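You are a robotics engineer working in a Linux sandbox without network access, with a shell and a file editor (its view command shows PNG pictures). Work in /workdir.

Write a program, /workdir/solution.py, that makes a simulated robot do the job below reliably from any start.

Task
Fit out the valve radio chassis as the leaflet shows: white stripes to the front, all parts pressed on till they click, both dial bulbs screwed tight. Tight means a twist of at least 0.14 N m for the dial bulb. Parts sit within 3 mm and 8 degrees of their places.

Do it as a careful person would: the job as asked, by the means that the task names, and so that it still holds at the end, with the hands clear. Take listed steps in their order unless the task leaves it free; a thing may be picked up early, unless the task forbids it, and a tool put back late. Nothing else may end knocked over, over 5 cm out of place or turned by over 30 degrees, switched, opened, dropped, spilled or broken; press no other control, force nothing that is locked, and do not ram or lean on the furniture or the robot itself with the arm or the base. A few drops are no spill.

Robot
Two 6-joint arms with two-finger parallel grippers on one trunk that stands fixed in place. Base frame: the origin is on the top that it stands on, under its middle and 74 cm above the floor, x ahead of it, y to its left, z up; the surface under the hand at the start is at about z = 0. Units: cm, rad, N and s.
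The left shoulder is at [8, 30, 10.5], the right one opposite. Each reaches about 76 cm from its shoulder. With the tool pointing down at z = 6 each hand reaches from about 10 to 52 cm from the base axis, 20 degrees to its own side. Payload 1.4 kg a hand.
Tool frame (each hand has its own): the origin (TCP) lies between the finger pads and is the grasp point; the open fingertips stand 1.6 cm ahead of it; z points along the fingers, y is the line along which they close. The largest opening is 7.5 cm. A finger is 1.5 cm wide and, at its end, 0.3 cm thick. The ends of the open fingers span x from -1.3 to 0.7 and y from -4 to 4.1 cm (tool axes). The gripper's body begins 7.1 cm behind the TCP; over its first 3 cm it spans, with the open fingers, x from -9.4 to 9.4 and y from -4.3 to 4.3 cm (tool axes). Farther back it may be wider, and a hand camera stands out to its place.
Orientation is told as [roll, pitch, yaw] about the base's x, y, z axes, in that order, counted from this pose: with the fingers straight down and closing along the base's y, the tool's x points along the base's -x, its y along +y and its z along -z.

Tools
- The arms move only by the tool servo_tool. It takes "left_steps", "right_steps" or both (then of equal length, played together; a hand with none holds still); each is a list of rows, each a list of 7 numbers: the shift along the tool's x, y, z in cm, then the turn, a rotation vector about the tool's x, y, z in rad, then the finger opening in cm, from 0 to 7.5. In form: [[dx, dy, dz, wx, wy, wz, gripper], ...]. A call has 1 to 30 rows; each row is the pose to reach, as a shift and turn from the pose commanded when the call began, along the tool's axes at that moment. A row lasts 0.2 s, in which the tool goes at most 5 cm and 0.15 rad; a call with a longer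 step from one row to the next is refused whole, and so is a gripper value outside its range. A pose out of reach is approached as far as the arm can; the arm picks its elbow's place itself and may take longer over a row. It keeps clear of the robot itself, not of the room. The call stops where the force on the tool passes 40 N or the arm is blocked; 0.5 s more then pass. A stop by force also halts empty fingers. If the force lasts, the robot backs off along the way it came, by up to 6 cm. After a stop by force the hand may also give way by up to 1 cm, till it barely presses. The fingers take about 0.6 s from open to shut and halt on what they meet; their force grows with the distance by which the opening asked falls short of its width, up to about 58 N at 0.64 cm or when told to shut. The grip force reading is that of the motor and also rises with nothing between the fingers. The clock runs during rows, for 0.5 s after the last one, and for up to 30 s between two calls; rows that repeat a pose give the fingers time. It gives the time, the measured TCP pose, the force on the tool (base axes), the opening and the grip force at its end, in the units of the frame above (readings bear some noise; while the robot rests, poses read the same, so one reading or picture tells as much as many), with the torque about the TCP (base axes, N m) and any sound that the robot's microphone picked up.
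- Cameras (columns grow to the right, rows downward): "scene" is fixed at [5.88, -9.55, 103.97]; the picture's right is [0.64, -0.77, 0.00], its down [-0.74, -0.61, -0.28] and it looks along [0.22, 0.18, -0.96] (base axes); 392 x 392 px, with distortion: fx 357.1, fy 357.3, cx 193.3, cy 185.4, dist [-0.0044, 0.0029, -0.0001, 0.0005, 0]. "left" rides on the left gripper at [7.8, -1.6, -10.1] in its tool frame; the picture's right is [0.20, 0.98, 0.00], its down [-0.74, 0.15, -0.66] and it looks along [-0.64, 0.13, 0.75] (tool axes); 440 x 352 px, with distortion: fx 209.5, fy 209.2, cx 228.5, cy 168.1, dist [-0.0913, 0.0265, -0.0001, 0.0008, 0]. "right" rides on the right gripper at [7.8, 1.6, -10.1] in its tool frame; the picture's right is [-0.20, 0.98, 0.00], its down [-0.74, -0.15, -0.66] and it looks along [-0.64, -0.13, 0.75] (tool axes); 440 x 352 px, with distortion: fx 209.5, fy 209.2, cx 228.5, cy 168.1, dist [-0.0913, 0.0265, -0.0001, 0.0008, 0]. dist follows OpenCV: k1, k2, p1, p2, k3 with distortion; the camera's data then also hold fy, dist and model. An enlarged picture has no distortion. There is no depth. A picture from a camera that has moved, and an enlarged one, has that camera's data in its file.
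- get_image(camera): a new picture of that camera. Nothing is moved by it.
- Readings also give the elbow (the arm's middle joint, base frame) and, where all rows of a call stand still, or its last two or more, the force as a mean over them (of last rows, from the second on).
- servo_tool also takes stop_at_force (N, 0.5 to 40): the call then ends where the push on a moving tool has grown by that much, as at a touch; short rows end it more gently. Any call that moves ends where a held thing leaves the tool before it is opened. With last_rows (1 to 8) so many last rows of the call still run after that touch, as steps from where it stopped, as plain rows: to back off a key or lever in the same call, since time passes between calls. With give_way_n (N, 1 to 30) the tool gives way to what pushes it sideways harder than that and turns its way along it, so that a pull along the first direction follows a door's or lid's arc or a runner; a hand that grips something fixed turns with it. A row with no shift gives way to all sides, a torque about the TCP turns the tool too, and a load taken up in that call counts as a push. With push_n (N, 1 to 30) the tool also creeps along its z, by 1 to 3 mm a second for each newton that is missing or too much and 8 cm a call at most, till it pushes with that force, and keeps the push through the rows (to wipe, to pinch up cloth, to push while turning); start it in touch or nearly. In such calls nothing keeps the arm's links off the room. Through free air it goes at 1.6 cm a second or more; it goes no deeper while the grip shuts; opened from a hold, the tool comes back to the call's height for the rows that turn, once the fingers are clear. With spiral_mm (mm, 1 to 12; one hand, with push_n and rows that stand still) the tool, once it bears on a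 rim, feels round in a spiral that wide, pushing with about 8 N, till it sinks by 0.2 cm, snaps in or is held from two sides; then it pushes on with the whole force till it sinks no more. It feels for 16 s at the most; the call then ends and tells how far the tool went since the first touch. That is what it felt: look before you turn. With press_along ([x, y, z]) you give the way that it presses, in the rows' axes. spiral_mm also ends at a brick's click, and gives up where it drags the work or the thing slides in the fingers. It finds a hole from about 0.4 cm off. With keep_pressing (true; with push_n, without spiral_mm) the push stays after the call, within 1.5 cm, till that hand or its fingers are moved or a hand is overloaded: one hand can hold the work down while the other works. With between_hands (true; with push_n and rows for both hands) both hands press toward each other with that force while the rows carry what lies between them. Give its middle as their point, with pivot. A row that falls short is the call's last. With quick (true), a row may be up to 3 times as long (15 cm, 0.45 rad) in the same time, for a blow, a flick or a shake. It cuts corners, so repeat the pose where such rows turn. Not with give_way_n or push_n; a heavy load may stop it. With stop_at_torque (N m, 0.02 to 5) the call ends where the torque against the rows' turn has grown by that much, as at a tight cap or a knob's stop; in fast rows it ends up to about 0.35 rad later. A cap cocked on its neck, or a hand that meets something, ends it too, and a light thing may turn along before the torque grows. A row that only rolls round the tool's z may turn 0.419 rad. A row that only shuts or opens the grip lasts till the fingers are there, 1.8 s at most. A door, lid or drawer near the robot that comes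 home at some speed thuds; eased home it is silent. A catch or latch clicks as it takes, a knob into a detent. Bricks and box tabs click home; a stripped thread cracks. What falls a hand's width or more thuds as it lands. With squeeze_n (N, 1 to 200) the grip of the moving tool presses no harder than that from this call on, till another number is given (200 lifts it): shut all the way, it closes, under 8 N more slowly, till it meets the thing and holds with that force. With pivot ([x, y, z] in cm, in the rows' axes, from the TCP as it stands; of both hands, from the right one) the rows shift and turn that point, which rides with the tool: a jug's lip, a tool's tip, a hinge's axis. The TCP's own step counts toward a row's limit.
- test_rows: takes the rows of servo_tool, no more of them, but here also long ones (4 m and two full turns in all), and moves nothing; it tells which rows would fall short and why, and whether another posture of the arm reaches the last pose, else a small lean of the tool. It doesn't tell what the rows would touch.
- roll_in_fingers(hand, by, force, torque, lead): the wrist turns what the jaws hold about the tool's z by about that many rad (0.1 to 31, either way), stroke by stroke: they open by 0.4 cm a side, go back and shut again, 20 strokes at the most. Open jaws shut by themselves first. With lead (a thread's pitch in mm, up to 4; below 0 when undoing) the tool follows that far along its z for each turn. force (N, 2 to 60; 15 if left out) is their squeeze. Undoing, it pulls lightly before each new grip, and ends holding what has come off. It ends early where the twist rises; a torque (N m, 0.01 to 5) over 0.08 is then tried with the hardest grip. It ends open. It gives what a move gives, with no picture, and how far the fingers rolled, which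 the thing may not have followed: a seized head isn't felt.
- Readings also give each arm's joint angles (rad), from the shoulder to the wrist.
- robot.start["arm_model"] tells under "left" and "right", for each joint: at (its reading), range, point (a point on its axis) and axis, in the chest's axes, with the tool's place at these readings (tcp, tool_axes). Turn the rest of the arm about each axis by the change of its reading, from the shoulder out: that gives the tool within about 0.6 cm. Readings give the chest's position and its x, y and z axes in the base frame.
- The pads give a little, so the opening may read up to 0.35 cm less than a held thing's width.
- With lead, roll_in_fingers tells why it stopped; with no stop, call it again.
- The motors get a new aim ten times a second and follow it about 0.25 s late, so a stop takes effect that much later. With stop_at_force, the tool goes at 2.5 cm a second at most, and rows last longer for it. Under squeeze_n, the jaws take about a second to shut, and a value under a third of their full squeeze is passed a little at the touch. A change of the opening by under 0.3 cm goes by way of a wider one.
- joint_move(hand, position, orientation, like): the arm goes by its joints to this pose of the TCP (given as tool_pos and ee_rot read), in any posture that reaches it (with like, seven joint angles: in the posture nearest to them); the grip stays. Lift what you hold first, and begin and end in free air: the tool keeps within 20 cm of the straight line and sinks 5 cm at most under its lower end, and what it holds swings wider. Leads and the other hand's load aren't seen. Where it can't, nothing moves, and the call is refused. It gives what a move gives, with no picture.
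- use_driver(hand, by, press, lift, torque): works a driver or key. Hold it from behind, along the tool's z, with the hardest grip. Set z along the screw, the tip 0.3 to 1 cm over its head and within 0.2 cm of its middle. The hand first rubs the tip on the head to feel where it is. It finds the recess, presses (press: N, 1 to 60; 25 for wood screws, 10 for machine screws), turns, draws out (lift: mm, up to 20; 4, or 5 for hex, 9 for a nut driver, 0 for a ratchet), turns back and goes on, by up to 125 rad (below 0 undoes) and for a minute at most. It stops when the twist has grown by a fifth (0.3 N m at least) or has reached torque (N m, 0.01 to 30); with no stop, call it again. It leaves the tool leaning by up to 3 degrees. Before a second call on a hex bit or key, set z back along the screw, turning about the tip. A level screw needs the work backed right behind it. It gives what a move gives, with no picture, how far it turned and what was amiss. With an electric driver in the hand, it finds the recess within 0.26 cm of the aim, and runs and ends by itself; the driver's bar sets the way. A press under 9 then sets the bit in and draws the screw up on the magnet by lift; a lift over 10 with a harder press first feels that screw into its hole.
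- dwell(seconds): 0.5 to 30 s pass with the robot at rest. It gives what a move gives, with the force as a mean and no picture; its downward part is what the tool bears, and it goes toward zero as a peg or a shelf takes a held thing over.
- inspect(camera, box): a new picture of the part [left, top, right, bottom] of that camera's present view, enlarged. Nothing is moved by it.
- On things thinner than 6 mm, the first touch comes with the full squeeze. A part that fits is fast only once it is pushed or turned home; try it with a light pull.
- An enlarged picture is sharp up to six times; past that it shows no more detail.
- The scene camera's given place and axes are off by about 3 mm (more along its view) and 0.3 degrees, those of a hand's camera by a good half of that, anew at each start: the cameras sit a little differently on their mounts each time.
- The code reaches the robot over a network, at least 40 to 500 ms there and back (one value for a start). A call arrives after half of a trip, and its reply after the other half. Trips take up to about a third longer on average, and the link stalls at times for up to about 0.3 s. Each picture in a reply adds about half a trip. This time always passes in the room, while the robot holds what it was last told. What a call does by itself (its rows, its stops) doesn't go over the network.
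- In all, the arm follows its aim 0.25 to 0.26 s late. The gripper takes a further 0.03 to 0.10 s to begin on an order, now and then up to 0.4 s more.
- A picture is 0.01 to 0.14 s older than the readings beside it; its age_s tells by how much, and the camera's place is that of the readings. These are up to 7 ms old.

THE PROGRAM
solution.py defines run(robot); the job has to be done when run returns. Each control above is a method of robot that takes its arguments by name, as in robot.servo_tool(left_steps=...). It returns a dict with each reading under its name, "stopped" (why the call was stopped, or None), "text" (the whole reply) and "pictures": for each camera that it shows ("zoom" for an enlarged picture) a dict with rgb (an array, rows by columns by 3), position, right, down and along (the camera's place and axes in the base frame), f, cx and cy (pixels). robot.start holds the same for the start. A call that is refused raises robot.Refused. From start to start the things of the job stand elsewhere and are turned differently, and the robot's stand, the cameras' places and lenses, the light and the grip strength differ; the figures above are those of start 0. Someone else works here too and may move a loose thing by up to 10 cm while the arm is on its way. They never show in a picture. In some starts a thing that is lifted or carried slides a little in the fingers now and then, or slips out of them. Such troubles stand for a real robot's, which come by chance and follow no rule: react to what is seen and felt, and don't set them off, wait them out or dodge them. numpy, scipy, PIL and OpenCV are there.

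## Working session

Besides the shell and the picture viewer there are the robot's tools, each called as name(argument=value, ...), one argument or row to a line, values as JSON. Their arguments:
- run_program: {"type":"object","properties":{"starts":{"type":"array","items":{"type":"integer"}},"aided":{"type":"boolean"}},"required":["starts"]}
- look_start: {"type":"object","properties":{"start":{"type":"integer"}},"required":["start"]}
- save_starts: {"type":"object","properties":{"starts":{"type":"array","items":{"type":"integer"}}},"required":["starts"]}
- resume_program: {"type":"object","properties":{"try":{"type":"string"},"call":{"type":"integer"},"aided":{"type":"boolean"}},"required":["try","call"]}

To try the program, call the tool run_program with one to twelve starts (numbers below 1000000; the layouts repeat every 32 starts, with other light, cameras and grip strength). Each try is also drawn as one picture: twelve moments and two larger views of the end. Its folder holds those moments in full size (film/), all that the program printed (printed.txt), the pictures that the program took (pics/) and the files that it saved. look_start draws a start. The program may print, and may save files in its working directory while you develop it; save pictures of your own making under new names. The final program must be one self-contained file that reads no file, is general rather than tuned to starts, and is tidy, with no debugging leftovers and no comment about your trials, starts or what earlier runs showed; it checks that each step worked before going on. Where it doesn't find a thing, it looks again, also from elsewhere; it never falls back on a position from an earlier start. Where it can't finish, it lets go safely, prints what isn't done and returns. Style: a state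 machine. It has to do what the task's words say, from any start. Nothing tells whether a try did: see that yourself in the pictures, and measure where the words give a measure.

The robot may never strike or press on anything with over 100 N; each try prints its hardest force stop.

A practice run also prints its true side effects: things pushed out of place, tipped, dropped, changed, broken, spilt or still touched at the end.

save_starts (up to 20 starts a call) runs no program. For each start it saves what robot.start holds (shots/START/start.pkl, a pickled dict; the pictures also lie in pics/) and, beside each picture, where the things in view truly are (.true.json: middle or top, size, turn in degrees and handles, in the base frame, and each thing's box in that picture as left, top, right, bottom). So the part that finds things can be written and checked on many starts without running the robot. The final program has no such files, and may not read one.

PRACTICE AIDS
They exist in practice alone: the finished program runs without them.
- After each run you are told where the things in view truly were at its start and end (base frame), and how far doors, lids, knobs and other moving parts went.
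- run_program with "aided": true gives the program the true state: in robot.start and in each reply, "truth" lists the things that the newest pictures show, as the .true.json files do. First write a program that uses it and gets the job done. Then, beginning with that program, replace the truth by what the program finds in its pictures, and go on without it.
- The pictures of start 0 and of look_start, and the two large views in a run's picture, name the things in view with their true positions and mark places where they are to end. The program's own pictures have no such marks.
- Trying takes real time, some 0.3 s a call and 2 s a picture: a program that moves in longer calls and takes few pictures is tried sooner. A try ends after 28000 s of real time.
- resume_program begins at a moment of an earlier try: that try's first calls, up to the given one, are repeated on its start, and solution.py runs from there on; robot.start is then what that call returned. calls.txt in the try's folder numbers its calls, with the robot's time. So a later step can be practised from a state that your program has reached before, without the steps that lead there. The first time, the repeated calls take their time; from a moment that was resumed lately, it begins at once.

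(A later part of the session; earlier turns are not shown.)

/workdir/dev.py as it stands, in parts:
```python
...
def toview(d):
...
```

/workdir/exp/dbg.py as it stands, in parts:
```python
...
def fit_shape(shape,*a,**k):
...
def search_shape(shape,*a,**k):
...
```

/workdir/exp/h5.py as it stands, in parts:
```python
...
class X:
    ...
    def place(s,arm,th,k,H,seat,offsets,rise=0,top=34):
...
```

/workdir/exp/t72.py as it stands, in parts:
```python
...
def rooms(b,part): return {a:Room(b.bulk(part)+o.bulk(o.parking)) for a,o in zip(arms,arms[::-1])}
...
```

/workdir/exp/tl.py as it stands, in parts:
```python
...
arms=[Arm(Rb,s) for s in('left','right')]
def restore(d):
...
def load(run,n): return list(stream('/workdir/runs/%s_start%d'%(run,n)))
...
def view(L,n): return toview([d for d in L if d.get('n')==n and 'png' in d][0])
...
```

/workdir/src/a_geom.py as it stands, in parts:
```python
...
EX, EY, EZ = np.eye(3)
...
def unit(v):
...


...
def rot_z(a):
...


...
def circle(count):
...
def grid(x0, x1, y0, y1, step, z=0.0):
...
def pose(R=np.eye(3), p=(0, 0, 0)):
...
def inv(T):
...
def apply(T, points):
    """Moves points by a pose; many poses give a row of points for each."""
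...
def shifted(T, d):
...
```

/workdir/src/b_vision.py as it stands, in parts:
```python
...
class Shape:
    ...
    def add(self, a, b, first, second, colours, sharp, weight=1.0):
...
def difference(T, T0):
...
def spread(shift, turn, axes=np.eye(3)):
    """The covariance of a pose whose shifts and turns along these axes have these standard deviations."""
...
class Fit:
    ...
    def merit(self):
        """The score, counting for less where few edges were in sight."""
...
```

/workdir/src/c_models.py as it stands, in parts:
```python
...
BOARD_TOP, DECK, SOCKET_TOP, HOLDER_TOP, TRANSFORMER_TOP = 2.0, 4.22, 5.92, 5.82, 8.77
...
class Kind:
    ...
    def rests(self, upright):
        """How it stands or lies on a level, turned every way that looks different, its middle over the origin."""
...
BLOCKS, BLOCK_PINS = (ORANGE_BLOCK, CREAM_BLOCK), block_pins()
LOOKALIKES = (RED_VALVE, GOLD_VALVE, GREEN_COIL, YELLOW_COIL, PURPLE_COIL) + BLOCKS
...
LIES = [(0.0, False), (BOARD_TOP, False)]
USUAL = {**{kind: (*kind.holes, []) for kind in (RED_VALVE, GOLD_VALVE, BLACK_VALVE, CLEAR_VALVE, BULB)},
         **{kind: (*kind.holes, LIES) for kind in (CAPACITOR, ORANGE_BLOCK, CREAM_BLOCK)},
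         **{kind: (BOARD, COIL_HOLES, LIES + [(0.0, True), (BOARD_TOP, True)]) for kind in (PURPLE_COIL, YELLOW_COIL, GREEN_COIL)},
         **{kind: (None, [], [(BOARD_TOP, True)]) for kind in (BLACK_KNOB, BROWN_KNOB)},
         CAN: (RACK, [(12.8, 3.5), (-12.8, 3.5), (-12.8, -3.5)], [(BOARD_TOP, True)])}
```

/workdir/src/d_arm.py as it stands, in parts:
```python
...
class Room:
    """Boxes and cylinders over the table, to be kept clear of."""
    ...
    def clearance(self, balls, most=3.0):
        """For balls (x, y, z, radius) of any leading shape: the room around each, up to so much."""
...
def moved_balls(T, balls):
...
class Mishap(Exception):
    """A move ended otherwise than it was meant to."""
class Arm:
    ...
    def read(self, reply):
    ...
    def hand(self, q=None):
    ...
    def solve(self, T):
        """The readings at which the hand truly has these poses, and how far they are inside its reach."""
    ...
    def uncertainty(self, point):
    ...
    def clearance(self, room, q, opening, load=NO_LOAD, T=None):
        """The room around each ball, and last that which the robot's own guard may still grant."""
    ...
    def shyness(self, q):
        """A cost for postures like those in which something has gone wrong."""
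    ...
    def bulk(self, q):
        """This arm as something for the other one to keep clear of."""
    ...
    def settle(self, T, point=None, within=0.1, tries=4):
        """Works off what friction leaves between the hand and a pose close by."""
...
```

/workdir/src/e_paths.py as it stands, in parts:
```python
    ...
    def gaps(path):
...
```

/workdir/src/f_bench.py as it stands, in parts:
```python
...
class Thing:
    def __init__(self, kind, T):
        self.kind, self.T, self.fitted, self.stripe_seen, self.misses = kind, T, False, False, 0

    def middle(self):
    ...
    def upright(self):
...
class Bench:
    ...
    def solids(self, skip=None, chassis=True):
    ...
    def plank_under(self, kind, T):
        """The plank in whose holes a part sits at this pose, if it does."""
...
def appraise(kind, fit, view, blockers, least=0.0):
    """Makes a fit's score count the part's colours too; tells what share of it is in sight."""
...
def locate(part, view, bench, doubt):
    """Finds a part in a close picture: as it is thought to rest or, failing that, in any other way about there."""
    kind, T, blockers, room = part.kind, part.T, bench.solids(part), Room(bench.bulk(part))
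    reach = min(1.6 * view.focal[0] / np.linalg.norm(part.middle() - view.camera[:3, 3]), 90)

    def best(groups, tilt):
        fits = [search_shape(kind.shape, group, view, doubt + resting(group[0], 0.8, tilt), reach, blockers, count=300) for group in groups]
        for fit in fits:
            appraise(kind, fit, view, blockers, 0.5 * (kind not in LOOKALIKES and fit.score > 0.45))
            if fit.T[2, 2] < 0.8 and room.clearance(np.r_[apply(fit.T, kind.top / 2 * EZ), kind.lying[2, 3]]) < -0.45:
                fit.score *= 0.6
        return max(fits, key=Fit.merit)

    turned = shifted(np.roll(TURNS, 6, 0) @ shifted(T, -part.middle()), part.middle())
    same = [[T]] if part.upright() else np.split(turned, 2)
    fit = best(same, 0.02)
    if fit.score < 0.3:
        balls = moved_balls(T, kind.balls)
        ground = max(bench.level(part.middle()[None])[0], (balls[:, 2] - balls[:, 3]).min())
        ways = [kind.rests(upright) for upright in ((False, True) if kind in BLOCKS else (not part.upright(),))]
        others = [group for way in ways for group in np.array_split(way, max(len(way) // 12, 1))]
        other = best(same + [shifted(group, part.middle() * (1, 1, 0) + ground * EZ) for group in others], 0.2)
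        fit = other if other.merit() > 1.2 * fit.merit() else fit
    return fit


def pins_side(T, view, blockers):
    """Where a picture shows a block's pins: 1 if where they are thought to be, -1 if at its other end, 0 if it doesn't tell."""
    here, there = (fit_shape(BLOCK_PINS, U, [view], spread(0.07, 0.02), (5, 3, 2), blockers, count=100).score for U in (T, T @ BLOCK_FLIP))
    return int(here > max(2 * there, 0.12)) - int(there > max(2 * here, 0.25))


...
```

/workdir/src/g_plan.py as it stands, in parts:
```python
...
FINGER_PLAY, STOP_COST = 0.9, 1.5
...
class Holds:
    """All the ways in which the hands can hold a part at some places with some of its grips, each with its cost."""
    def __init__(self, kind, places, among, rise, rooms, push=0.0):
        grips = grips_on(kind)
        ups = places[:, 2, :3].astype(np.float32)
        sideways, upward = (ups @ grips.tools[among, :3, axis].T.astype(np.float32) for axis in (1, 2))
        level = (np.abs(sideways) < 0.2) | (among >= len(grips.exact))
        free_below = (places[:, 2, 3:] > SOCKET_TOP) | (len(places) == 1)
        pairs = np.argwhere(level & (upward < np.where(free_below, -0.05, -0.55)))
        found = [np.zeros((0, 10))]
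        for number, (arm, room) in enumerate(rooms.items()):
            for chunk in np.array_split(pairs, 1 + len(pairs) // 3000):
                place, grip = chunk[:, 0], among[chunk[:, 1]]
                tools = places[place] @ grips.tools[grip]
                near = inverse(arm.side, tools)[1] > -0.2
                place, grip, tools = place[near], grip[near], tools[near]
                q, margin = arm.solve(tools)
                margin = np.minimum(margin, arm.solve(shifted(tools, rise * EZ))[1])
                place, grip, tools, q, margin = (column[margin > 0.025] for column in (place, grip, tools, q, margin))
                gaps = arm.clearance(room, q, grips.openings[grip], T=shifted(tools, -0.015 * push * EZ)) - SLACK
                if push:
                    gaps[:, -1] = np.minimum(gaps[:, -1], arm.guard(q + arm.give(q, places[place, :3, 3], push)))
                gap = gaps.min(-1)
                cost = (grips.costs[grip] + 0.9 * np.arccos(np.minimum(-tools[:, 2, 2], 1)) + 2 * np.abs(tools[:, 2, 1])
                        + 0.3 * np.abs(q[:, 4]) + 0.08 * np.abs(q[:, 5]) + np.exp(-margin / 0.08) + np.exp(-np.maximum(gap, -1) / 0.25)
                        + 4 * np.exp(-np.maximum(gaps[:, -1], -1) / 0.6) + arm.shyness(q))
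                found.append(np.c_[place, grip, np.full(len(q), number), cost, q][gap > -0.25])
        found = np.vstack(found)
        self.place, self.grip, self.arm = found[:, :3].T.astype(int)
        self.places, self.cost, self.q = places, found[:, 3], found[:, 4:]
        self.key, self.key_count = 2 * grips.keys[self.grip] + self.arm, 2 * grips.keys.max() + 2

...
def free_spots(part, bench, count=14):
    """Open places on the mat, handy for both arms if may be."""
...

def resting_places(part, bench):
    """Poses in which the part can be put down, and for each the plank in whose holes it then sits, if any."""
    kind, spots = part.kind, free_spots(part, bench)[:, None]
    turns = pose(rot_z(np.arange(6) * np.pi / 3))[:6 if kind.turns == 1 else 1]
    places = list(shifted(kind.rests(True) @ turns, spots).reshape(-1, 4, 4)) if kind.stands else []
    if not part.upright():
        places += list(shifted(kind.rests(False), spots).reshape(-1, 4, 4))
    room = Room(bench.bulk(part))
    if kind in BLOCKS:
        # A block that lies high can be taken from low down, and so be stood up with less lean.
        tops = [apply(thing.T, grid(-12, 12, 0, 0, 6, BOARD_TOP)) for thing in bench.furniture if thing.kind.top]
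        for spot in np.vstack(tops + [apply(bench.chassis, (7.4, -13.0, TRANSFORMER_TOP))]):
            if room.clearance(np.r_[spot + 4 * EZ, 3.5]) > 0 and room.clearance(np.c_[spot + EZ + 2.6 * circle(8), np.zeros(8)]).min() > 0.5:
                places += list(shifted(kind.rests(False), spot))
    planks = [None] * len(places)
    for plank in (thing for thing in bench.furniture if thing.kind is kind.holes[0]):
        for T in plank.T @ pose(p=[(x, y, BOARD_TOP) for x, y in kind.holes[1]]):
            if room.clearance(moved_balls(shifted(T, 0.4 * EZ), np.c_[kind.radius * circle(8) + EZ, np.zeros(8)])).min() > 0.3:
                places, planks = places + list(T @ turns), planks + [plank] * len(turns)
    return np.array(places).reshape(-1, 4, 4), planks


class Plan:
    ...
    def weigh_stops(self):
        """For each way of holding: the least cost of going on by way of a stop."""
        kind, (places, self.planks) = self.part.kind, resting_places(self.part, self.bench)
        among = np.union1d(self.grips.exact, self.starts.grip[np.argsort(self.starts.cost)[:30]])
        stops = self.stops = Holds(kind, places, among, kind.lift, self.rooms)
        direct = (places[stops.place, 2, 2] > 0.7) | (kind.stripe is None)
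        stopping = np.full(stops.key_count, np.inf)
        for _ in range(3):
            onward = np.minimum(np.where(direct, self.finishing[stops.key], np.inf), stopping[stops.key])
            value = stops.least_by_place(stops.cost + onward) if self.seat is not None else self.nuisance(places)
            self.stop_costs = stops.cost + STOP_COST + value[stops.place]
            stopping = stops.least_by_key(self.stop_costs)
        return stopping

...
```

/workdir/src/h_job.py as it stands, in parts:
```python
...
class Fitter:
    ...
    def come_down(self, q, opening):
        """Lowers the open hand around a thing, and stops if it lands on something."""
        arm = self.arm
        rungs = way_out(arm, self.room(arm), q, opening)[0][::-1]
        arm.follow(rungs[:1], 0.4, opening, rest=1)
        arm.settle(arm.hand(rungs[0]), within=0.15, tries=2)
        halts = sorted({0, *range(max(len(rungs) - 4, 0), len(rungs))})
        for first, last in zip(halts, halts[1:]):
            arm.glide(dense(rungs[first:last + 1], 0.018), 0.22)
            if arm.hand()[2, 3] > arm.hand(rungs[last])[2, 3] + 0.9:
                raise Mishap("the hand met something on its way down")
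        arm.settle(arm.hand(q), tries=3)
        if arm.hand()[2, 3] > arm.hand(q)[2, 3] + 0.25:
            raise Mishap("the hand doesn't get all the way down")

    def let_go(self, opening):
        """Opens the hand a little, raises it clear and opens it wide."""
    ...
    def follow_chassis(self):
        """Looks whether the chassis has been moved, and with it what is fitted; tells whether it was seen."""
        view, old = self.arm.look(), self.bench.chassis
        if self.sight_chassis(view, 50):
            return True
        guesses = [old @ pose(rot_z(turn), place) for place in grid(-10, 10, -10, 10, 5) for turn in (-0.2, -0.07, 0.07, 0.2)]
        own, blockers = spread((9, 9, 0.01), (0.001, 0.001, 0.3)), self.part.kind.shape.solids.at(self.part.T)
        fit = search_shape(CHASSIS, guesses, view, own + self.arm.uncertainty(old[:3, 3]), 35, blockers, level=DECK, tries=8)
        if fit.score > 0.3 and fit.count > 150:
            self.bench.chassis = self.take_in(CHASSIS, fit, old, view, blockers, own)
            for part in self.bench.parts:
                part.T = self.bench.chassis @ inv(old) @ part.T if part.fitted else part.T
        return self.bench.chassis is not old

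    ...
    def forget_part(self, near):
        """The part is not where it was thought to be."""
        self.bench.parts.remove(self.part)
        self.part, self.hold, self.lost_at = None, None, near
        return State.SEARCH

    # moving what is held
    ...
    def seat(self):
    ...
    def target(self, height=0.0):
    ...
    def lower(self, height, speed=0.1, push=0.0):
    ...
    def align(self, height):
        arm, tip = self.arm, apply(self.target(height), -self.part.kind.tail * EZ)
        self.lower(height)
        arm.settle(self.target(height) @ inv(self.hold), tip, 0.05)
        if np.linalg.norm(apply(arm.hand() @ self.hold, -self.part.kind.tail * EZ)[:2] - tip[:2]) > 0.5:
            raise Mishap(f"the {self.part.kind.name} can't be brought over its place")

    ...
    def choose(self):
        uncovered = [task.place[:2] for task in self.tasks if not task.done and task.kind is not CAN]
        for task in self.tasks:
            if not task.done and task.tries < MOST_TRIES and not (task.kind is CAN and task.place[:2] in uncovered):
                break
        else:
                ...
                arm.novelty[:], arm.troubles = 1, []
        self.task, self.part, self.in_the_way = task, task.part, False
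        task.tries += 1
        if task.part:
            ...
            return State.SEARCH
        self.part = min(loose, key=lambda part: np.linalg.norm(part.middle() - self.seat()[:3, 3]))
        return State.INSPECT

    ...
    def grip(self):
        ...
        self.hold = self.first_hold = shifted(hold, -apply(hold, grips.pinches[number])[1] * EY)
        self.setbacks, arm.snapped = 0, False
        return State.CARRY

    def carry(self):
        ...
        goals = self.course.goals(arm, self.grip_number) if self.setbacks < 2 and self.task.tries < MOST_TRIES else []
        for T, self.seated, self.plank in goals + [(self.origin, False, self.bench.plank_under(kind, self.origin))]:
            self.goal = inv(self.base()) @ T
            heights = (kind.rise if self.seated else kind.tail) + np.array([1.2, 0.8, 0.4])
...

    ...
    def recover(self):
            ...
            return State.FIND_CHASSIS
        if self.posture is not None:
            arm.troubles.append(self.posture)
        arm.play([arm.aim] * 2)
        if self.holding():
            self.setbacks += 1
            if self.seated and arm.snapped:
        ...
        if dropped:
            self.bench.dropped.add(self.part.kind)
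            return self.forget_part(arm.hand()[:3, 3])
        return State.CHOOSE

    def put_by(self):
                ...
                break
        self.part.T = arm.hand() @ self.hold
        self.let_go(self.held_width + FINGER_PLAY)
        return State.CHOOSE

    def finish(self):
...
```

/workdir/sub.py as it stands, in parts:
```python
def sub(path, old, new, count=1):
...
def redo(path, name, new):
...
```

```bash
cd /workdir && cat > tmp/e102.py <<'E'
from sub import *
# A
sub('f','''    here, there = (fit_shape(BLOCK_PINS''','''    if abs(unit(view.camera[:3, 3] - T[:3, 3]) @ T[:3, 2]) > 0.85:
        return 0
    here, there = (fit_shape(BLOCK_PINS''')
sub('f','''        ways = [kind.rests(upright) for upright in ((False, True) if kind in BLOCKS else (not part.upright(),))]
''','''        stances = (False, True)[:1 + (kind in bench.dropped)] if kind in BLOCKS else (not part.upright(),)
        ways = [kind.rests(upright) for upright in stances]
''')
# B
sub('f','''self.kind, self.T, self.fitted, self.stripe_seen, self.misses = kind, T, False, False, 0''',
'''self.kind, self.T, self.misses, self.snags = kind, T, 0, 0
        self.fitted = self.handled = self.stripe_seen = False''')
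sub('f','''            appraise(kind, fit, view, blockers, 0.5 * (kind not in LOOKALIKES and fit.score > 0.45))
''','''            appraise(kind, fit, view, blockers, 0.7 * (fit.score > 0.43 and (part.handled or kind not in LOOKALIKES)))
''')
sub('h','''        self.setbacks, arm.snapped = 0, False
''','''        self.setbacks, arm.snapped, part.handled = 0, False, True
''')
sub('h','''        self.bench.parts.remove(self.part)
        self.part, self.hold''','''        self.bench.parts.remove(self.part)
        if self.part.handled:
            self.bench.dropped.add(self.part.kind)
        self.part, self.hold''')
sub('h','''            self.bench.dropped.add(self.part.kind)
            return self.forget_part(arm.hand()[:3, 3])''','''            return self.forget_part(arm.hand()[:3, 3])''')
sub('h','''        self.part.T = arm.hand() @ self.hold
        self.let_go(self.held_width + FINGER_PLAY)
''','''        self.part.T = arm.hand() @ self.hold
        self.bench.dropped.add(self.part.kind)
        self.let_go(self.held_width + FINGER_PLAY)
''')
# D
sub('g','''                        + 4 * np.exp(-np.maximum(gaps[:, -1], -1) / 0.6) + arm.shyness(q))
''','''                        + 4 * np.exp(-np.maximum(gaps[:, -1], -1) / 0.6) + arm.shyness(q)
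                        + (3 if push else 0.5) * np.exp((0.5 - np.maximum(q[:, 2], 0.4)) / 0.15))
''')
sub('h','''        self.lower(height)
        arm.settle(self.target(height) @ inv(self.hold), tip, 0.05)
''','''        if arm.solve(self.target(height) @ inv(self.hold))[1] < -0.02:
            raise Mishap(f"the place for the {self.part.kind.name} is out of reach")
        self.lower(height)
        arm.settle(self.target(height) @ inv(self.hold), tip, 0.05)
''')
sub('h','''        if fit.score > 0.3 and fit.count > 150:
            self.bench.chassis = self.take_in''','''        if fit.score > 0.3 and fit.merit() > 3.7 and fit.count > 60:
            self.bench.chassis = self.take_in''')
redo('g','resting_places','''
def resting_places(part, bench, lying):
    """Poses in which the part can be put down, and for each the plank in whose holes it then sits, if any."""
    kind, spots, room = part.kind, free_spots(part, bench)[:, None], Room(bench.bulk(part))
    turns = pose(rot_z(np.arange(6) * np.pi / 3))[:6 if kind.turns == 1 else 1]
    places = list(shifted(kind.rests(True) @ turns, spots).reshape(-1, 4, 4)) if kind.stands else []
    if lying:
        places += list(shifted(kind.rests(False), spots).reshape(-1, 4, 4))
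    if kind in BLOCKS or lying and len(spots) < 6:
        # A part that lies high can be taken from low down, and so be stood up with less lean.
        size = (kind.top + kind.tail) / 2 + 0.9
        around = np.c_[np.vstack([share * size * circle(12) + EZ for share in (0.5, 1)]), np.zeros(24)]
        tops = [apply(thing.T, grid(-12, 12, 0, 0, 6, BOARD_TOP)) for thing in bench.furniture if thing.kind.top]
        for spot in np.vstack(tops + [apply(bench.chassis, (7.4, -13.0, TRANSFORMER_TOP))] * (kind in BLOCKS)):
            if room.clearance(np.r_[spot + 4 * EZ, 3.5]) > 0 and room.clearance(around + np.r_[spot, 0]).min() > 0.5:
                places += list(shifted(kind.rests(False), spot))
    planks = [None] * len(places)
    for plank in (thing for thing in bench.furniture if thing.kind is kind.holes[0]):
        for T in plank.T @ pose(p=[(x, y, BOARD_TOP) for x, y in kind.holes[1]]):
            if room.clearance(moved_balls(shifted(T, 0.4 * EZ), np.c_[kind.radius * circle(8) + EZ, np.zeros(8)])).min() > 0.3:
                places, planks = places + list(T @ turns), planks + [plank] * len(turns)
    return np.array(places).reshape(-1, 4, 4), planks
''')
sub('g','resting_places(self.part, self.bench)','resting_places(self.part, self.bench, not self.part.upright())')
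s=open('src/g_plan.py').read().rstrip('\n')+'''

    def refuges(self, arm, grip):
        """Poses in which the part can be put down in this grip, whatever may come next; told as goals are."""
        kind = self.part.kind
        places, planks = resting_places(self.part, self.bench, bool(USUAL[kind][2][:1] == LIES[:1]))
        holds = Holds(kind, places, np.array([grip]), kind.lift, {arm: self.rooms[arm]})
        for k in holds.place[np.argsort(holds.cost)[:6]]:
            yield places[k], False, planks[k]
'''
open('src/g_plan.py','w').write(s)
sub('h','''        for T, self.seated, self.plank in goals + [(self.origin, False, self.bench.plank_under(kind, self.origin))]:
''','''        back = [(self.origin, False, self.bench.plank_under(kind, self.origin))]
        for T, self.seated, self.plank in chain(goals, back, self.course.refuges(arm, self.grip_number)):
''')
# E
sub('h','''        self.task, self.part, self.in_the_way = task, task.part, False
''','''        self.task, self.part, self.in_the_way = task, task.part, False
''')
sub('h','''key=lambda part: np.linalg.norm(part.middle() - self.seat()[:3, 3]))
''','''key=lambda part: np.linalg.norm(part.middle() - self.seat()[:3, 3]) + 30 * part.snags - 50 * part.handled)
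''')
sub('h','''        if self.posture is not None:
            arm.troubles.append(self.posture)
''','''        if self.posture is not None:
            arm.troubles.append(self.posture)
        if self.part is not None:
            self.part.snags += 1
''')
# K
sub('h','arm.hand(q)[2, 3] + 0.25:','arm.hand(q)[2, 3] + 0.4:')
E
PYTHONPATH=. python tmp/e102.py; head -20 src/a_geom.py; cat exp/t41.py; cat exp/dbg.py
```

```text
import re
from enum import Enum
from functools import lru_cache

import numpy as np
import cv2
from scipy.sparse.csgraph import dijkstra
from scipy.spatial import ConvexHull
from scipy.spatial.transform import Rotation

EX, EY, EZ = np.eye(3)
TOOL_DOWN = np.diag([-1.0, 1.0, -1.0])


def unit(v):
    return v / np.maximum(np.linalg.norm(v, axis=-1, keepdims=True), 1e-12)


def rot(v):
    return Rotation.from_rotvec(np.array(v, float)).as_matrix()
exec(open('/workdir/exp/tl.py').read())
def descr(kind,g):
    G=grips_on(kind).tools[g]; return ('%.0f' if g<len(grips_on(kind).exact) else 'r%.0f')%(np.degrees(np.arccos(np.clip(-G[2,2],-1,1))))
for n in map(int,sys.argv[1:]):
    b=restore(pickle.load(open(f'tmp/bench{n}.pk','rb'))); rng=np.random.default_rng(n); out=[]; t00=time.process_time()
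    for kind,place in [x for s in STEPS for x in s]:
        loose=[p for p in b.parts if p.kind is kind and not p.fitted]
        if not loose: out.append(kind.name+' missing'); continue
        seat=b.chassis@pose(p=place); p=min(loose,key=lambda p:np.linalg.norm(p.middle()-seat[:3,3])); log=''; p.T=levelled(kind,p.T)
        if kind.turns==1 and p.upright(): p.T=p.T@pose(rot_z(rng.uniform(0,6.3)))
        for a in arms: a.troubles=[]
        hop=0; final=False; first=None
        while hop<5 and not final:
            p.stripe_seen=p.upright(); hop+=1
            rooms={a:Room(b.bulk(p)+o.bulk(o.parking)) for a,o in(arms,arms[::-1])}; full={a:Room(b.bulk()+o.bulk(o.parking)) for a,o in(arms,arms[::-1])}
            pl=Plan(p,seat,b,rooms); first=first or pl.cost; ok=False; G=pl.grips
            if pl.cost==np.inf: log+=' INF starts %d seats %d'%(len(pl.starts.key),len(pl.seats.key)); break
            for a,g in pl.picks():
                q=a.solve(p.T@G.tools[g])[0]; rungs,room=way_out(a,full[a],q,G.openings[g]); a.joints=a.parking.copy()
                if room>-.15 and route(a,full[a],rungs[-1],7.5) is not None: ok=True; break
                a.troubles.append(q); log+='w' if room<=-.15 else 'r'
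            if not ok: continue
            a.joints=a.solve(shifted(p.T,(kind.lift+.2)*EZ)@G.tools[g])[0]; hold=inv(G.tools[g])
            for goal,final,plank in pl.goals(a,g):
                q=a.solve(shifted(goal,((kind.rise if final else kind.tail)+.6)*EZ)@G.tools[g])[0]
                if route(a,rooms[a],q,G.widths[g],moved_balls(hold,kind.balls)) is not None: p.T=goal; break
                a.troubles.append(q); log+='c'
            else: final=False; log+='B'; continue
            log+=' %s%s%s'%(a.side[0].upper(),descr(kind,g),'' if final else '>'+('slot' if plank else 'T' if goal[2,3]>8 else 'P' if 2.5<goal[2,3]<3.1 else 'm'))
        p.T=seat; p.fitted=True
        if not final or first>5.5 or 'block' in kind.name and hop>1 or hop>2 or any(c in log.split(' ')[0] for c in 'wrc'): out.append(''.join(w[:3] for w in kind.name.split())+' %.0f'%first+log+('' if final else ' FAIL'))
    print(n,'%.0fs'%(time.process_time()-t00),*out,sep=' | ',flush=True)


# ---- development logging
import pickle,time,sys
np.set_printoptions(precision=2,suppress=True,linewidth=190)
OUT=open('out.txt','w',buffering=1); LOGF=open('log.pk','wb'); NOW=dict(clock=0,n=0,state='',view=None,truth=None,call=0)
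def say(*a): print(*a,file=OUT)
def dump(**d): pickle.dump(d,LOGF); LOGF.flush()
def deg(d): return np.asarray(d)*[1,1,1,57.3,57.3,57.3]
def snapshot(f):
    b=f.bench
    return dict(chassis=b.chassis,furniture=[(FURNITURE.index(t.kind),t.T) for t in b.furniture],parts=[(t.kind.name,t.T,t.fitted) for t in b.parts],
                arms=[dict(errors=a.errors,doubt=a.doubt,joints=a.joints,gain=a.gain,width=a.width) for a in f.arms])
def flush_view():
    if NOW['view']:
        v,d=NOW['view']; NOW['view']=None
        dump(name=d.pop('state'),png=cv2.imencode('.png',v.rgb)[1],camera=v.camera,focal=v.focal,centre=v.centre,dist=v.dist,blockers=v.blockers.bodies,gain=v.gain,**d)
class Spy:
    def __init__(s,robot): s.robot=robot; s.start=robot.start; s.Refused=robot.Refused
    def __getattr__(s,name):
        def call(**kw):
            flush_view(); r=getattr(s.robot,name)(**kw); NOW['call']+=1; NOW['clock']=r.get('clock',NOW['clock'])
            if name in('get_image','inspect'): NOW['truth']=r.get('truth')
            extra=[l for l in r['text'].split('\n') if l and not l.startswith(('clock','left_','right_','chest','pictur','left joints','right joints','truth'))] if name not in('get_image','inspect','test_rows') else 0
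            if 'left_joint angles' in r: dump(name='call',call=NOW['call'],what=name,state=NOW['state'],kw=kw,r={k:v for k,v in r.items() if k not in('pictures','truth','text')})
            extra=extra and [l for l in extra if 'joints allow' not in l and 'stops so far' not in l]
            if extra: say('      !',NOW['clock'],extra)
            return r
        return call
_look=Arm.look
def look(s,*a,**k):
    v=_look(s,*a,**k); NOW['n']+=1; NOW['view']=(v,dict(state=NOW['state'],n=NOW['n'],side=s.side,joints=s.joints,truth=NOW['truth'],fits=[])); return v
Arm.look=look
_learn=Arm.learn
def learn(s,fit,T,*a):
    say('      learn %.2f n%d s%.1f'%(fit.score,fit.count,fit.surprise),deg(difference(fit.T,T))); return _learn(s,fit,T,*a)
Arm.learn=learn
_route=route
def route(arm,room,goal,*a):
    r=_route(arm,room,goal,*a)
    if r is None: say('      no route',arm.side,arm.joints,goal); dump(name='noroute',side=arm.side,joints=arm.joints,goal=goal,args=a,errors=arm.errors,room=room.__dict__)
    return r
_sc=Fitter.sight_chassis
def sc(s,*a,**k):
    r=_sc(s,*a,**k)
    if not r: say('      chassis not seen, view',NOW['n'])
    return r
Fitter.sight_chassis=sc
def tilt(T): return np.degrees([np.arctan2(T[1,0],T[0,0]),np.arccos(np.clip(T[2,2],-1,1))])
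def wrap(cls,name,after):
    f=getattr(cls,name)
    def g(s,*a,**k):
        r=f(s,*a,**k); after(s,r,*a,**k); return r
    setattr(cls,name,g)
def off(s):
    d=deg(difference(s.arm.hand()@s.hold,s.target())); return 'off %s F %s w %.2f'%(d,s.arm.force,s.arm.width)
wrap(Fitter,'lower',lambda s,r,*a,**k: say('    lower',np.array(a),off(s)) if len(a)>1 else 0)
wrap(Fitter,'align',lambda s,r,*a: say('    align',np.array(a),off(s)))
wrap(Fitter,'stir',lambda s,r,*a: say('    stir',np.array(a),off(s)))
wrap(Fitter,'sight_load',lambda s,r,v: (say('    load',deg(difference(s.hold,s.first_hold))),NOW['view'] and NOW['view'][1]['fits'].append((s.part.kind.name,s.arm.hand()@s.hold))))
wrap(Fitter,'sight_thing',lambda s,r,t,*a: (say('    thing',t.kind.name,r,t.T[:3,3],tilt(t.T)),NOW['view'] and NOW['view'][1]['fits'].append((t.kind.name,t.T))))
wrap(Fitter,'sight_chassis',lambda s,r,*a: NOW['view'] and NOW['view'][1]['fits'].append(('chassis',s.bench.chassis)))
wrap(Fitter,'follow_chassis',lambda s,r: say('    follow chassis',r,s.bench.chassis[:3,3]))
wrap(Fitter,'sits',lambda s,r,v,w: (say('    sits',r),NOW['view'] and NOW['view'][1]['fits'].append((s.part.kind.name,s.part.T))))
wrap(Fitter,'plan_for',lambda s,r,part,seat: say('    plan',part.kind.name,'cost %.2f'%r.cost,'stops' if r.stops else 'direct',len(r.starts.cost),len(r.seats.cost)))
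wrap(Fitter,'approach',lambda s,r: say('    pick',s.arm.side,s.grip_number,'of',len(s.course.grips.exact),'z',(s.part.T@s.course.grips.tools[s.grip_number])[:3,2]))
wrap(Fitter,'carry',lambda s,r: say('    goal',s.seated,s.plank and s.plank.kind.name,s.target()[:3,3],tilt(s.target()),'q',s.arm.joints))
wrap(Fitter,'come_down',lambda s,r,q,o: say('    down',deg(difference(s.arm.hand(),s.arm.hand(q))),s.arm.force))
wrap(Fitter,'press',lambda s,r: say('    pressed',s.arm.snapped,off(s)))
wrap(Fitter,'check',lambda s,r: s.task.done or say('    FAILED',s.task.kind.name))
wrap(Fitter,'survey',lambda s,r: [say('    found',t.kind.name,t.T[:3,3],tilt(t.T)) for t in s.bench.things()])
wrap(Arm,'grip',lambda s,r,*a: say('    grip',a,s.width))
wrap(Arm,'glide',lambda s,r,path,speed,push=0,*a,**k: say('    twist %.2f'%s.twist,'z %.2f'%s.hand()[2,3]) if NOW['state']=='screw' and push else 0)
_fit_shape=fit_shape
def fit_shape(shape,*a,**k):
    r=_fit_shape(shape,*a,**k); who=sys._getframe(1).f_code.co_name
    if who in('sight_load','sits'): say('      %s %.2f n%d s%.1f'%(who,r.score,r.count,r.surprise),deg(difference(r.T,a[0])))
    return r
_search_shape=search_shape
def search_shape(shape,*a,**k):
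    r=_search_shape(shape,*a,**k); who=sys._getframe(1).f_code.co_name
    if who!='sight_chassis' or r.score<.33 or r.surprise>2.3: say('      search %s %.2f n%d s%.1f'%(who,r.score,r.count,r.surprise),'view',NOW['n'])
    return r
_stripe_turn=stripe_turn
def stripe_turn(*a):
    r=_stripe_turn(*a); say('    stripe',r,'view',NOW['n']); return r
def spy_state(name):
    f=getattr(Fitter,name)
    def g(s):
        NOW['state']=name; task=getattr(s,'task',None)
        say('%s %s t%.0f call %d view %d cpu %.0f'%(name.upper(),task.kind.name if task else '',NOW['clock'],NOW['call'],NOW['n'],time.process_time()))
        if name in('choose','finish','search'): flush_view(); dump(name='snap',state=name,call=NOW['call'],**snapshot(s))
        try: return f(s)
        except Exception as e: say('   ##',repr(e)); raise
    setattr(Fitter,name,g)
for st in State:
    if hasattr(Fitter,st.name.lower()): spy_state(st.name.lower())
def run(robot):
    f=Fitter(Spy(robot)); import os; n=int(os.getcwd().split('start')[-1])
    if n in ONLY: f.tasks=[t for t in f.tasks if any(w in t.kind.name for w in ONLY[n].split())]
    try: f.run()
    except Exception:
        import traceback; say('CRASH',traceback.format_exc()); print('CRASH')
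    finally: flush_view()
MOST_MISHAPS=10; ONLY={}
wrap(Arm,'allowed',lambda s,r,q: say('    allowed',r,'%.1f'%guard_gap(s.side,q),q) if guard_gap(s.side,q)<=1 else 0)
wrap(Fitter,'release',lambda s,r: say('    DONE',s.task.kind.name) if s.task.done else 0)
wrap(Fitter,'screw',lambda s,r: say('    DONE',s.task.kind.name) if s.task.done else 0)
wrap(Fitter,'grip',lambda s,r: say('    lifted F',s.arm.force))
wrap(Fitter,'search',lambda s,r: say('    missing',[k.name for k in set(KIT) if s.bench.missing(k)]))
_pins_side=pins_side
def pins_side(*a):
    r=_pins_side(*a); say('    pins',r,'view',NOW['n']); return r
```

```bash
cd /workdir && cat > tmp/e103.py <<'E'
from sub import *
sub('a','from functools import lru_cache\n','from functools import lru_cache\nfrom itertools import chain\n')
sub('g','bool(USUAL[kind][2][:1] == LIES[:1])','LIES[0] in USUAL[kind][2]')
E
PYTHONPATH=. python tmp/e103.py; cat > exp/t98.py <<'E'
exec(open('/workdir/exp/tl.py').read())
def seek_plank(plank,view,bench,doubt):
    old,bl=plank.T,bench.solids(plank)
    stay=fit_shape(plank.kind.shape,old,[view],doubt+spread((.4,.4,.02),(.002,.002,.015)),(8,5,3,2),bl,count=250)
    if stay.count<40 or stay.score>.4: return stay,None
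    own=spread((4,4,.02),(.002,.002,.15))
    reach=min(7*view.focal[0]/np.linalg.norm(old[:3,3]-view.camera[:3,3]),70)
    fit=search_shape(plank.kind.shape,old@pose(rot_z(np.arange(-3,4)*.07)),view,own+doubt,reach,bl,old,BOARD_TOP,4,250)
    return stay,fit
for n in map(int,sys.argv[2:]):
    L=load(sys.argv[1],n); b=None; k=0; t0=time.time(); ss=[]
    for d in L:
        if d['name']=='snap': b=restore(d)
        if 'png' in d and b and b.furniture and d['name'] in('inspect','search') and d['focal'][0]<230:
            v=toview(d); arm=arms[d['side']=='right']; arm.joints=d['joints']
            for p in b.furniture[2:4]:
                stay,fit=seek_plank(p,v,b,arm.uncertainty(p.T[:3,3])); k+=1
                if stay.count>=40: ss.append(stay.score)
                if fit and fit.score>.25 and fit.score>stay.score+.05:
                    tr=[t['centre'] for t in d['truth'] or [] if 'board' in t['name'] or 'rack' in t['name']]
                    print(n,d['n'],p.kind.name,'stay %.2f n%d'%(stay.score,stay.count),'fit %.2f n%d'%(fit.score,fit.count),difference(fit.T,p.T)[[0,1,5]].round(2),fit.T[:2,3].round(1),tr)
    print(n,k,'%.1fs'%(time.time()-t0),np.percentile(ss,[5,25,50,75]).round(2))
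E
python exp/t98.py 025 26 19 22 28 30 2>&1 | cut -c1-190
```

```text
26 26 board stay 0.02 n170 fit 0.64 n200 [-0.96 -1.57 -0.06] [34.   5.3] []
26 28 board stay 0.04 n143 fit 0.62 n159 [-0.6  -1.57 -0.06] [34.3  5.3] []
26 30 board stay 0.07 n210 fit 0.50 n215 [-0.55 -1.89 -0.06] [34.4  5. ] []
26 31 board stay 0.02 n138 fit 0.48 n182 [-0.78 -1.88 -0.06] [34.2  5. ] []
26 32 board stay 0.10 n214 fit 0.51 n224 [-0.39 -1.56 -0.06] [34.6  5.3] []
26 33 board stay 0.11 n143 fit 0.46 n156 [-0.52 -1.91 -0.06] [34.4  4.9] []
26 34 board stay 0.03 n158 fit 0.52 n163 [-0.55 -1.78 -0.07] [34.4  5.1] []
26 35 board stay 0.15 n214 fit 0.58 n230 [-0.7  -1.89 -0.07] [34.2  5. ] []
26 36 board stay 0.03 n128 fit 0.54 n139 [-0.82 -1.92 -0.07] [34.1  4.9] []
26 37 board stay 0.14 n227 fit 0.55 n220 [-0.57 -1.99 -0.07] [34.4  4.9] []
26 38 board stay 0.04 n151 fit 0.58 n156 [-0.8  -1.99 -0.07] [34.1  4.9] []
26 39 board stay 0.02 n144 fit 0.53 n154 [-0.74 -2.15 -0.07] [34.2  4.7] []
26 40 board stay 0.02 n132 fit 0.38 n110 [-0.75 -1.95 -0.09] [34.2  4.9] []
26 42 board stay 0.20 n89 fit 0.47 n116 [-0.75 -2.37 -0.07] [34.2  4.5] []
26 44 board stay 0.10 n148 fit 0.49 n142 [-0.6  -2.25 -0.08] [34.3  4.6] []
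26 45 board stay 0.05 n187 fit 0.56 n168 [-0.9  -2.57 -0.08] [34.   4.3] []
26 46 board stay 0.01 n156 fit 0.56 n161 [-1.08 -2.67 -0.09] [33.9  4.2] []
26 47 board stay 0.07 n174 fit 0.51 n175 [-0.93 -2.72 -0.09] [34.   4.1] []
26 48 board stay 0.02 n141 fit 0.59 n146 [-0.88 -2.68 -0.09] [34.1  4.2] []
26 49 board stay 0.04 n119 fit 0.54 n97 [-0.89 -2.69 -0.08] [34.1  4.2] []
26 50 board stay 0.02 n83 fit 0.43 n81 [-0.82 -2.77 -0.09] [34.1  4.1] []
26 51 board stay 0.03 n173 fit 0.40 n187 [ 0.66 -1.63 -0.08] [35.6  5.2] []
26 52 board stay 0.05 n206 fit 0.62 n214 [-1.07 -2.67 -0.1 ] [33.9  4.2] []
26 53 board stay 0.03 n140 fit 0.54 n145 [-0.98 -2.97 -0.09] [34.   3.9] []
26 54 board stay 0.13 n187 fit 0.67 n145 [-1.   -2.67 -0.1 ] [33.9  4.2] []
26 76 board stay 0.04 n164 fit 0.53 n224 [-1.14 -3.7  -0.13] [33.8  3.2] []
26 77 board stay 0.09 n121 fit 0.65 n113 [-1.42 -3.53 -0.13] [33.5  3.3] []
26 78 board stay 0.15 n103 fit 0.53 n105 [-1.44 -3.91 -0.14] [33.5  2.9] []
26 79 board stay 0.12 n127 fit 0.68 n99 [-1.35 -3.8  -0.14] [33.6  3.1] []
26 80 board stay 0.18 n57 fit 0.36 n41 [-0.42 -2.25 -0.  ] [34.5  4.6] []
26 81 board stay 0.04 n216 fit 0.54 n201 [-1.49 -4.   -0.14] [33.5  2.8] []
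26 97 board stay 0.08 n219 fit 0.57 n165 [-1.85 -4.09 -0.14] [33.1  2.8] []
26 103 board stay 0.02 n212 fit 0.47 n179 [-1.96 -5.   -0.15] [33.   1.9] []
26 105 board stay 0.09 n212 fit 0.50 n166 [-2.06 -4.78 -0.14] [32.9  2.1] []
26 106 board stay 0.20 n118 fit 0.61 n78 [-2.03 -4.73 -0.14] [32.9  2.1] []
26 110 board stay 0.03 n160 fit 0.36 n136 [-2.22 -4.96 -0.12] [32.7  1.9] []
26 111 board stay 0.11 n219 fit 0.34 n182 [-3.02 -4.72 -0.14] [31.9  2.1] []
26 112 board stay 0.05 n115 fit 0.57 n132 [-2.1  -5.13 -0.14] [32.8  1.7] []
26 114 board stay 0.03 n108 fit 0.46 n129 [-1.76 -5.3  -0.14] [33.2  1.5] []
26 116 board stay 0.03 n117 fit 0.29 n144 [-1.36 -5.06 -0.12] [33.6  1.8] []
26 117 board stay 0.01 n130 fit 0.25 n80 [-1.84 -5.1  -0.13] [33.1  1.8] []
26 119 board stay 0.04 n167 fit 0.48 n167 [-1.52 -5.45 -0.13] [33.4  1.4] []
26 120 board stay 0.07 n84 fit 0.60 n106 [-1.95 -5.29 -0.13] [33.   1.6] []
26 126 board stay 0.03 n220 fit 0.29 n212 [-1.25 -5.83 -0.11] [33.7  1. ] []
26 129 board stay 0.02 n127 fit 0.51 n153 [-1.94 -5.12 -0.13] [33.   1.7] []
26 131 board stay 0.03 n184 fit 0.51 n144 [-2.05 -5.26 -0.13] [32.9  1.6] []
26 132 board stay 0.01 n75 fit 0.72 n98 [-2.18 -5.48 -0.13] [32.8  1.4] []
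26 140 board stay 0.03 n131 fit 0.55 n155 [-1.72 -5.39 -0.12] [33.2  1.5] []
26 149 board stay 0.04 n190 fit 0.48 n206 [-1.82 -5.46 -0.11] [33.1  1.4] []
26 150 board stay 0.02 n129 fit 0.36 n117 [-1.92 -5.44 -0.09] [33.   1.4] []
26 163 board stay 0.01 n145 fit 0.42 n143 [-1.7  -5.17 -0.11] [33.2  1.7] []
26 168 board stay 0.09 n154 fit 0.48 n211 [-1.46 -5.44 -0.12] [33.5  1.4] []
26 172 board stay 0.02 n181 fit 0.54 n120 [-1.65 -5.2  -0.11] [33.3  1.7] []
26 198 board stay 0.05 n144 fit 0.52 n158 [-1.48 -4.87 -0.11] [33.5  2. ] []
26 208 board stay 0.02 n128 fit 0.26 n127 [-1.8  -5.96 -0.06] [33.1  0.9] []
26 210 board stay 0.00 n159 fit 0.53 n141 [-1.64 -5.16 -0.11] [33.3  1.7] []
26 212 board stay 0.02 n148 fit 0.53 n160 [-1.43 -5.11 -0.1 ] [33.5  1.7] []
26 218 board stay 0.02 n88 fit 0.68 n121 [1.7  0.57 0.25] [36.6  7.4] []
26 220 board stay 0.02 n114 fit 0.67 n118 [1.3  0.91 0.26] [36.2  7.8] []
26 222 board stay 0.02 n196 fit 0.66 n199 [1.62 0.41 0.25] [36.6  7.3] []
26 223 board stay 0.03 n200 fit 0.73 n198 [1.61 0.43 0.26] [36.6  7.3] []
26 224 board stay 0.03 n123 fit 0.41 n127 [1.2  0.79 0.23] [36.1  7.6] []
26 225 board stay 0.08 n174 fit 0.36 n162 [-0.81  0.08  0.24] [34.1  6.9] []
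26 226 board stay 0.04 n225 fit 0.64 n228 [1.71 0.37 0.26] [36.7  7.2] []
26 227 board stay 0.03 n180 fit 0.68 n197 [1.74 0.58 0.25] [36.7  7.4] []
26 236 board stay 0.03 n112 fit 0.62 n97 [1.87 0.44 0.25] [36.8  7.3] []
26 245 rack stay 0.36 n83 fit 0.51 n90 [0.46 0.12 0.  ] [35.4 58.2] []
26 276 36.9s [0.01 0.03 0.12 0.54]
19 66 2.5s [0.43 0.53 0.57 0.64]
22 86 2.8s [0.45 0.56 0.63 0.69]
28 138 5.5s [0.5  0.59 0.64 0.69]
30 138 board stay 0.01 n82 fit 0.63 n74 [-1.29 -1.12 -0.02] [ 32.5 -13.8] []
30 140 rack stay 0.34 n94 fit 0.62 n80 [ 0.09 -0.81 -0.02] [32.7 38.5] []
30 142 board stay 0.32 n114 fit 0.74 n114 [-1.03 -1.1  -0.02] [ 32.8 -13.8] []
30 142 rack stay 0.27 n116 fit 0.33 n123 [ 0.08 -0.82 -0.02] [32.6 38.5] []
30 144 board stay 0.03 n104 fit 0.57 n61 [-1.14 -0.95 -0.03] [ 32.7 -13.7] []
30 145 board stay 0.17 n134 fit 0.66 n127 [-1.12 -1.07 -0.02] [ 32.7 -13.8] []
30 145 rack stay 0.27 n53 fit 0.43 n53 [ 0.15 -0.74 -0.03] [32.7 38.6] []
30 146 rack stay 0.01 n41 fit 0.72 n49 [ 0.03 -0.83 -0.03] [32.6 38.5] []
30 150 board stay 0.09 n167 fit 0.61 n157 [-1.06 -1.   -0.02] [ 32.7 -13.7] []
30 159 board stay 0.24 n183 fit 0.64 n196 [-1.09 -1.12 -0.03] [ 32.7 -13.8] []
30 160 board stay 0.04 n67 fit 0.60 n70 [-1.32 -0.62 -0.04] [ 32.5 -13.3] []
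30 160 rack stay 0.25 n99 fit 0.59 n85 [ 0.25 -0.78 -0.03] [32.8 38.5] []
30 161 board stay 0.27 n236 fit 0.62 n241 [-1.06 -0.97 -0.02] [ 32.7 -13.7] []
30 162 rack stay 0.15 n78 fit 0.59 n104 [ 0.02 -0.81 -0.02] [32.6 38.5] []
30 163 rack stay 0.15 n120 fit 0.53 n115 [ 0.25 -1.05 -0.03] [32.8 38.3] []
30 165 board stay 0.16 n207 fit 0.62 n211 [-1.11 -1.03 -0.02] [ 32.7 -13.7] []
30 166 rack stay 0.21 n147 fit 0.44 n157 [-4.7  -1.03 -0.02] [27.9 38.3] []
30 167 board stay 0.30 n200 fit 0.70 n204 [-1.01 -0.6  -0.01] [ 32.8 -13.3] []
30 168 board stay 0.16 n94 fit 0.53 n82 [-1.17 -1.01 -0.02] [ 32.6 -13.7] []
30 168 rack stay 0.18 n52 fit 0.62 n51 [-0.01 -0.82 -0.02] [32.6 38.5] []
30 169 board stay 0.21 n108 fit 0.51 n105 [-1.04 -0.92 -0.03] [ 32.8 -13.6] []
30 170 board stay 0.30 n158 fit 0.62 n196 [-1.24 -1.06 -0.02] [ 32.6 -13.8] []
30 170 rack stay 0.21 n69 fit 0.56 n74 [ 0.05 -0.74 -0.02] [32.6 38.6] []
30 171 board stay 0.04 n55 fit 0.59 n60 [-0.98 -0.91 -0.01] [ 32.8 -13.6] []
30 171 rack stay 0.30 n96 fit 0.70 n80 [ 0.07 -0.73 -0.03] [32.6 38.6] []
30 172 board stay 0.33 n226 fit 0.70 n231 [-1.15 -0.89 -0.02] [ 32.7 -13.6] []
30 173 board stay 0.37 n46 fit 0.66 n43 [ 0.5  -0.97 -0.02] [ 34.3 -13.7] []
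30 173 rack stay 0.38 n69 fit 0.52 n76 [ 0.05 -0.91 -0.03] [32.6 38.4] []
30 174 board stay 0.23 n182 fit 0.63 n183 [-1.18 -0.84 -0.03] [ 32.6 -13.6] []
30 174 rack stay 0.18 n96 fit 0.56 n90 [-0.04 -0.97 -0.01] [32.5 38.3] []
30 176 rack stay 0.33 n70 fit 0.52 n68 [ 0.61 -0.92 -0.02] [33.2 38.4] []
30 177 rack stay 0.15 n85 fit 0.38 n127 [ 5.07 -0.85 -0.03] [37.6 38.5] []
30 178 board stay 0.27 n80 fit 0.62 n90 [-0.71 -1.11 -0.01] [ 33.1 -13.8] []
30 180 rack stay 0.09 n91 fit 0.54 n100 [ 0.09 -0.7  -0.03] [32.6 38.6] []
30 181 board stay 0.19 n72 fit 0.64 n58 [-0.98 -1.06 -0.03] [ 32.8 -13.8] []
30 182 board stay 0.33 n99 fit 0.72 n95 [-1.12 -0.75 -0.02] [ 32.7 -13.5] []
30 182 rack stay 0.37 n121 fit 0.53 n122 [ 0.12 -0.8  -0.02] [32.7 38.5] []
30 183 board stay 0.38 n220 fit 0.61 n216 [-0.9  -0.82 -0.02] [ 32.9 -13.5] []
30 184 board stay 0.04 n46 fit 0.77 n49 [-0.91 -0.91 -0.02] [ 32.9 -13.6] []
30 185 rack stay 0.11 n98 fit 0.63 n96 [ 0.03 -0.81 -0.03] [32.6 38.5] []
30 186 rack stay 0.31 n143 fit 0.62 n147 [ 0.2  -1.13 -0.03] [32.8 38.2] []
30 187 rack stay 0.31 n155 fit 0.42 n157 [ 0.09 -0.81 -0.02] [32.7 38.5] []
30 188 board stay 0.02 n169 fit 0.63 n156 [-0.7  -1.13 -0.02] [ 33.1 -13.8] []
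30 189 board stay 0.19 n230 fit 0.64 n236 [-1.07 -0.7  -0.02] [ 32.7 -13.4] []
30 191 board stay 0.05 n48 fit 0.86 n58 [-1.19 -1.08 -0.03] [ 32.6 -13.8] []
30 192 board stay 0.24 n213 fit 0.62 n207 [-1.04 -0.82 -0.02] [ 32.8 -13.5] []
30 193 rack stay 0.36 n71 fit 0.43 n83 [ 0.09 -1.2  -0.03] [32.6 38.1] []
30 195 board stay 0.11 n78 fit 0.39 n54 [-2.82 -0.78 -0.09] [ 31.  -13.5] []
30 197 board stay 0.01 n113 fit 0.62 n108 [-0.96 -0.6  -0.02] [ 32.8 -13.3] []
30 200 board stay 0.03 n128 fit 0.69 n133 [-1.54 -1.11 -0.03] [ 32.3 -13.8] []
30 156 22.1s [0.03 0.18 0.33 0.58]
```

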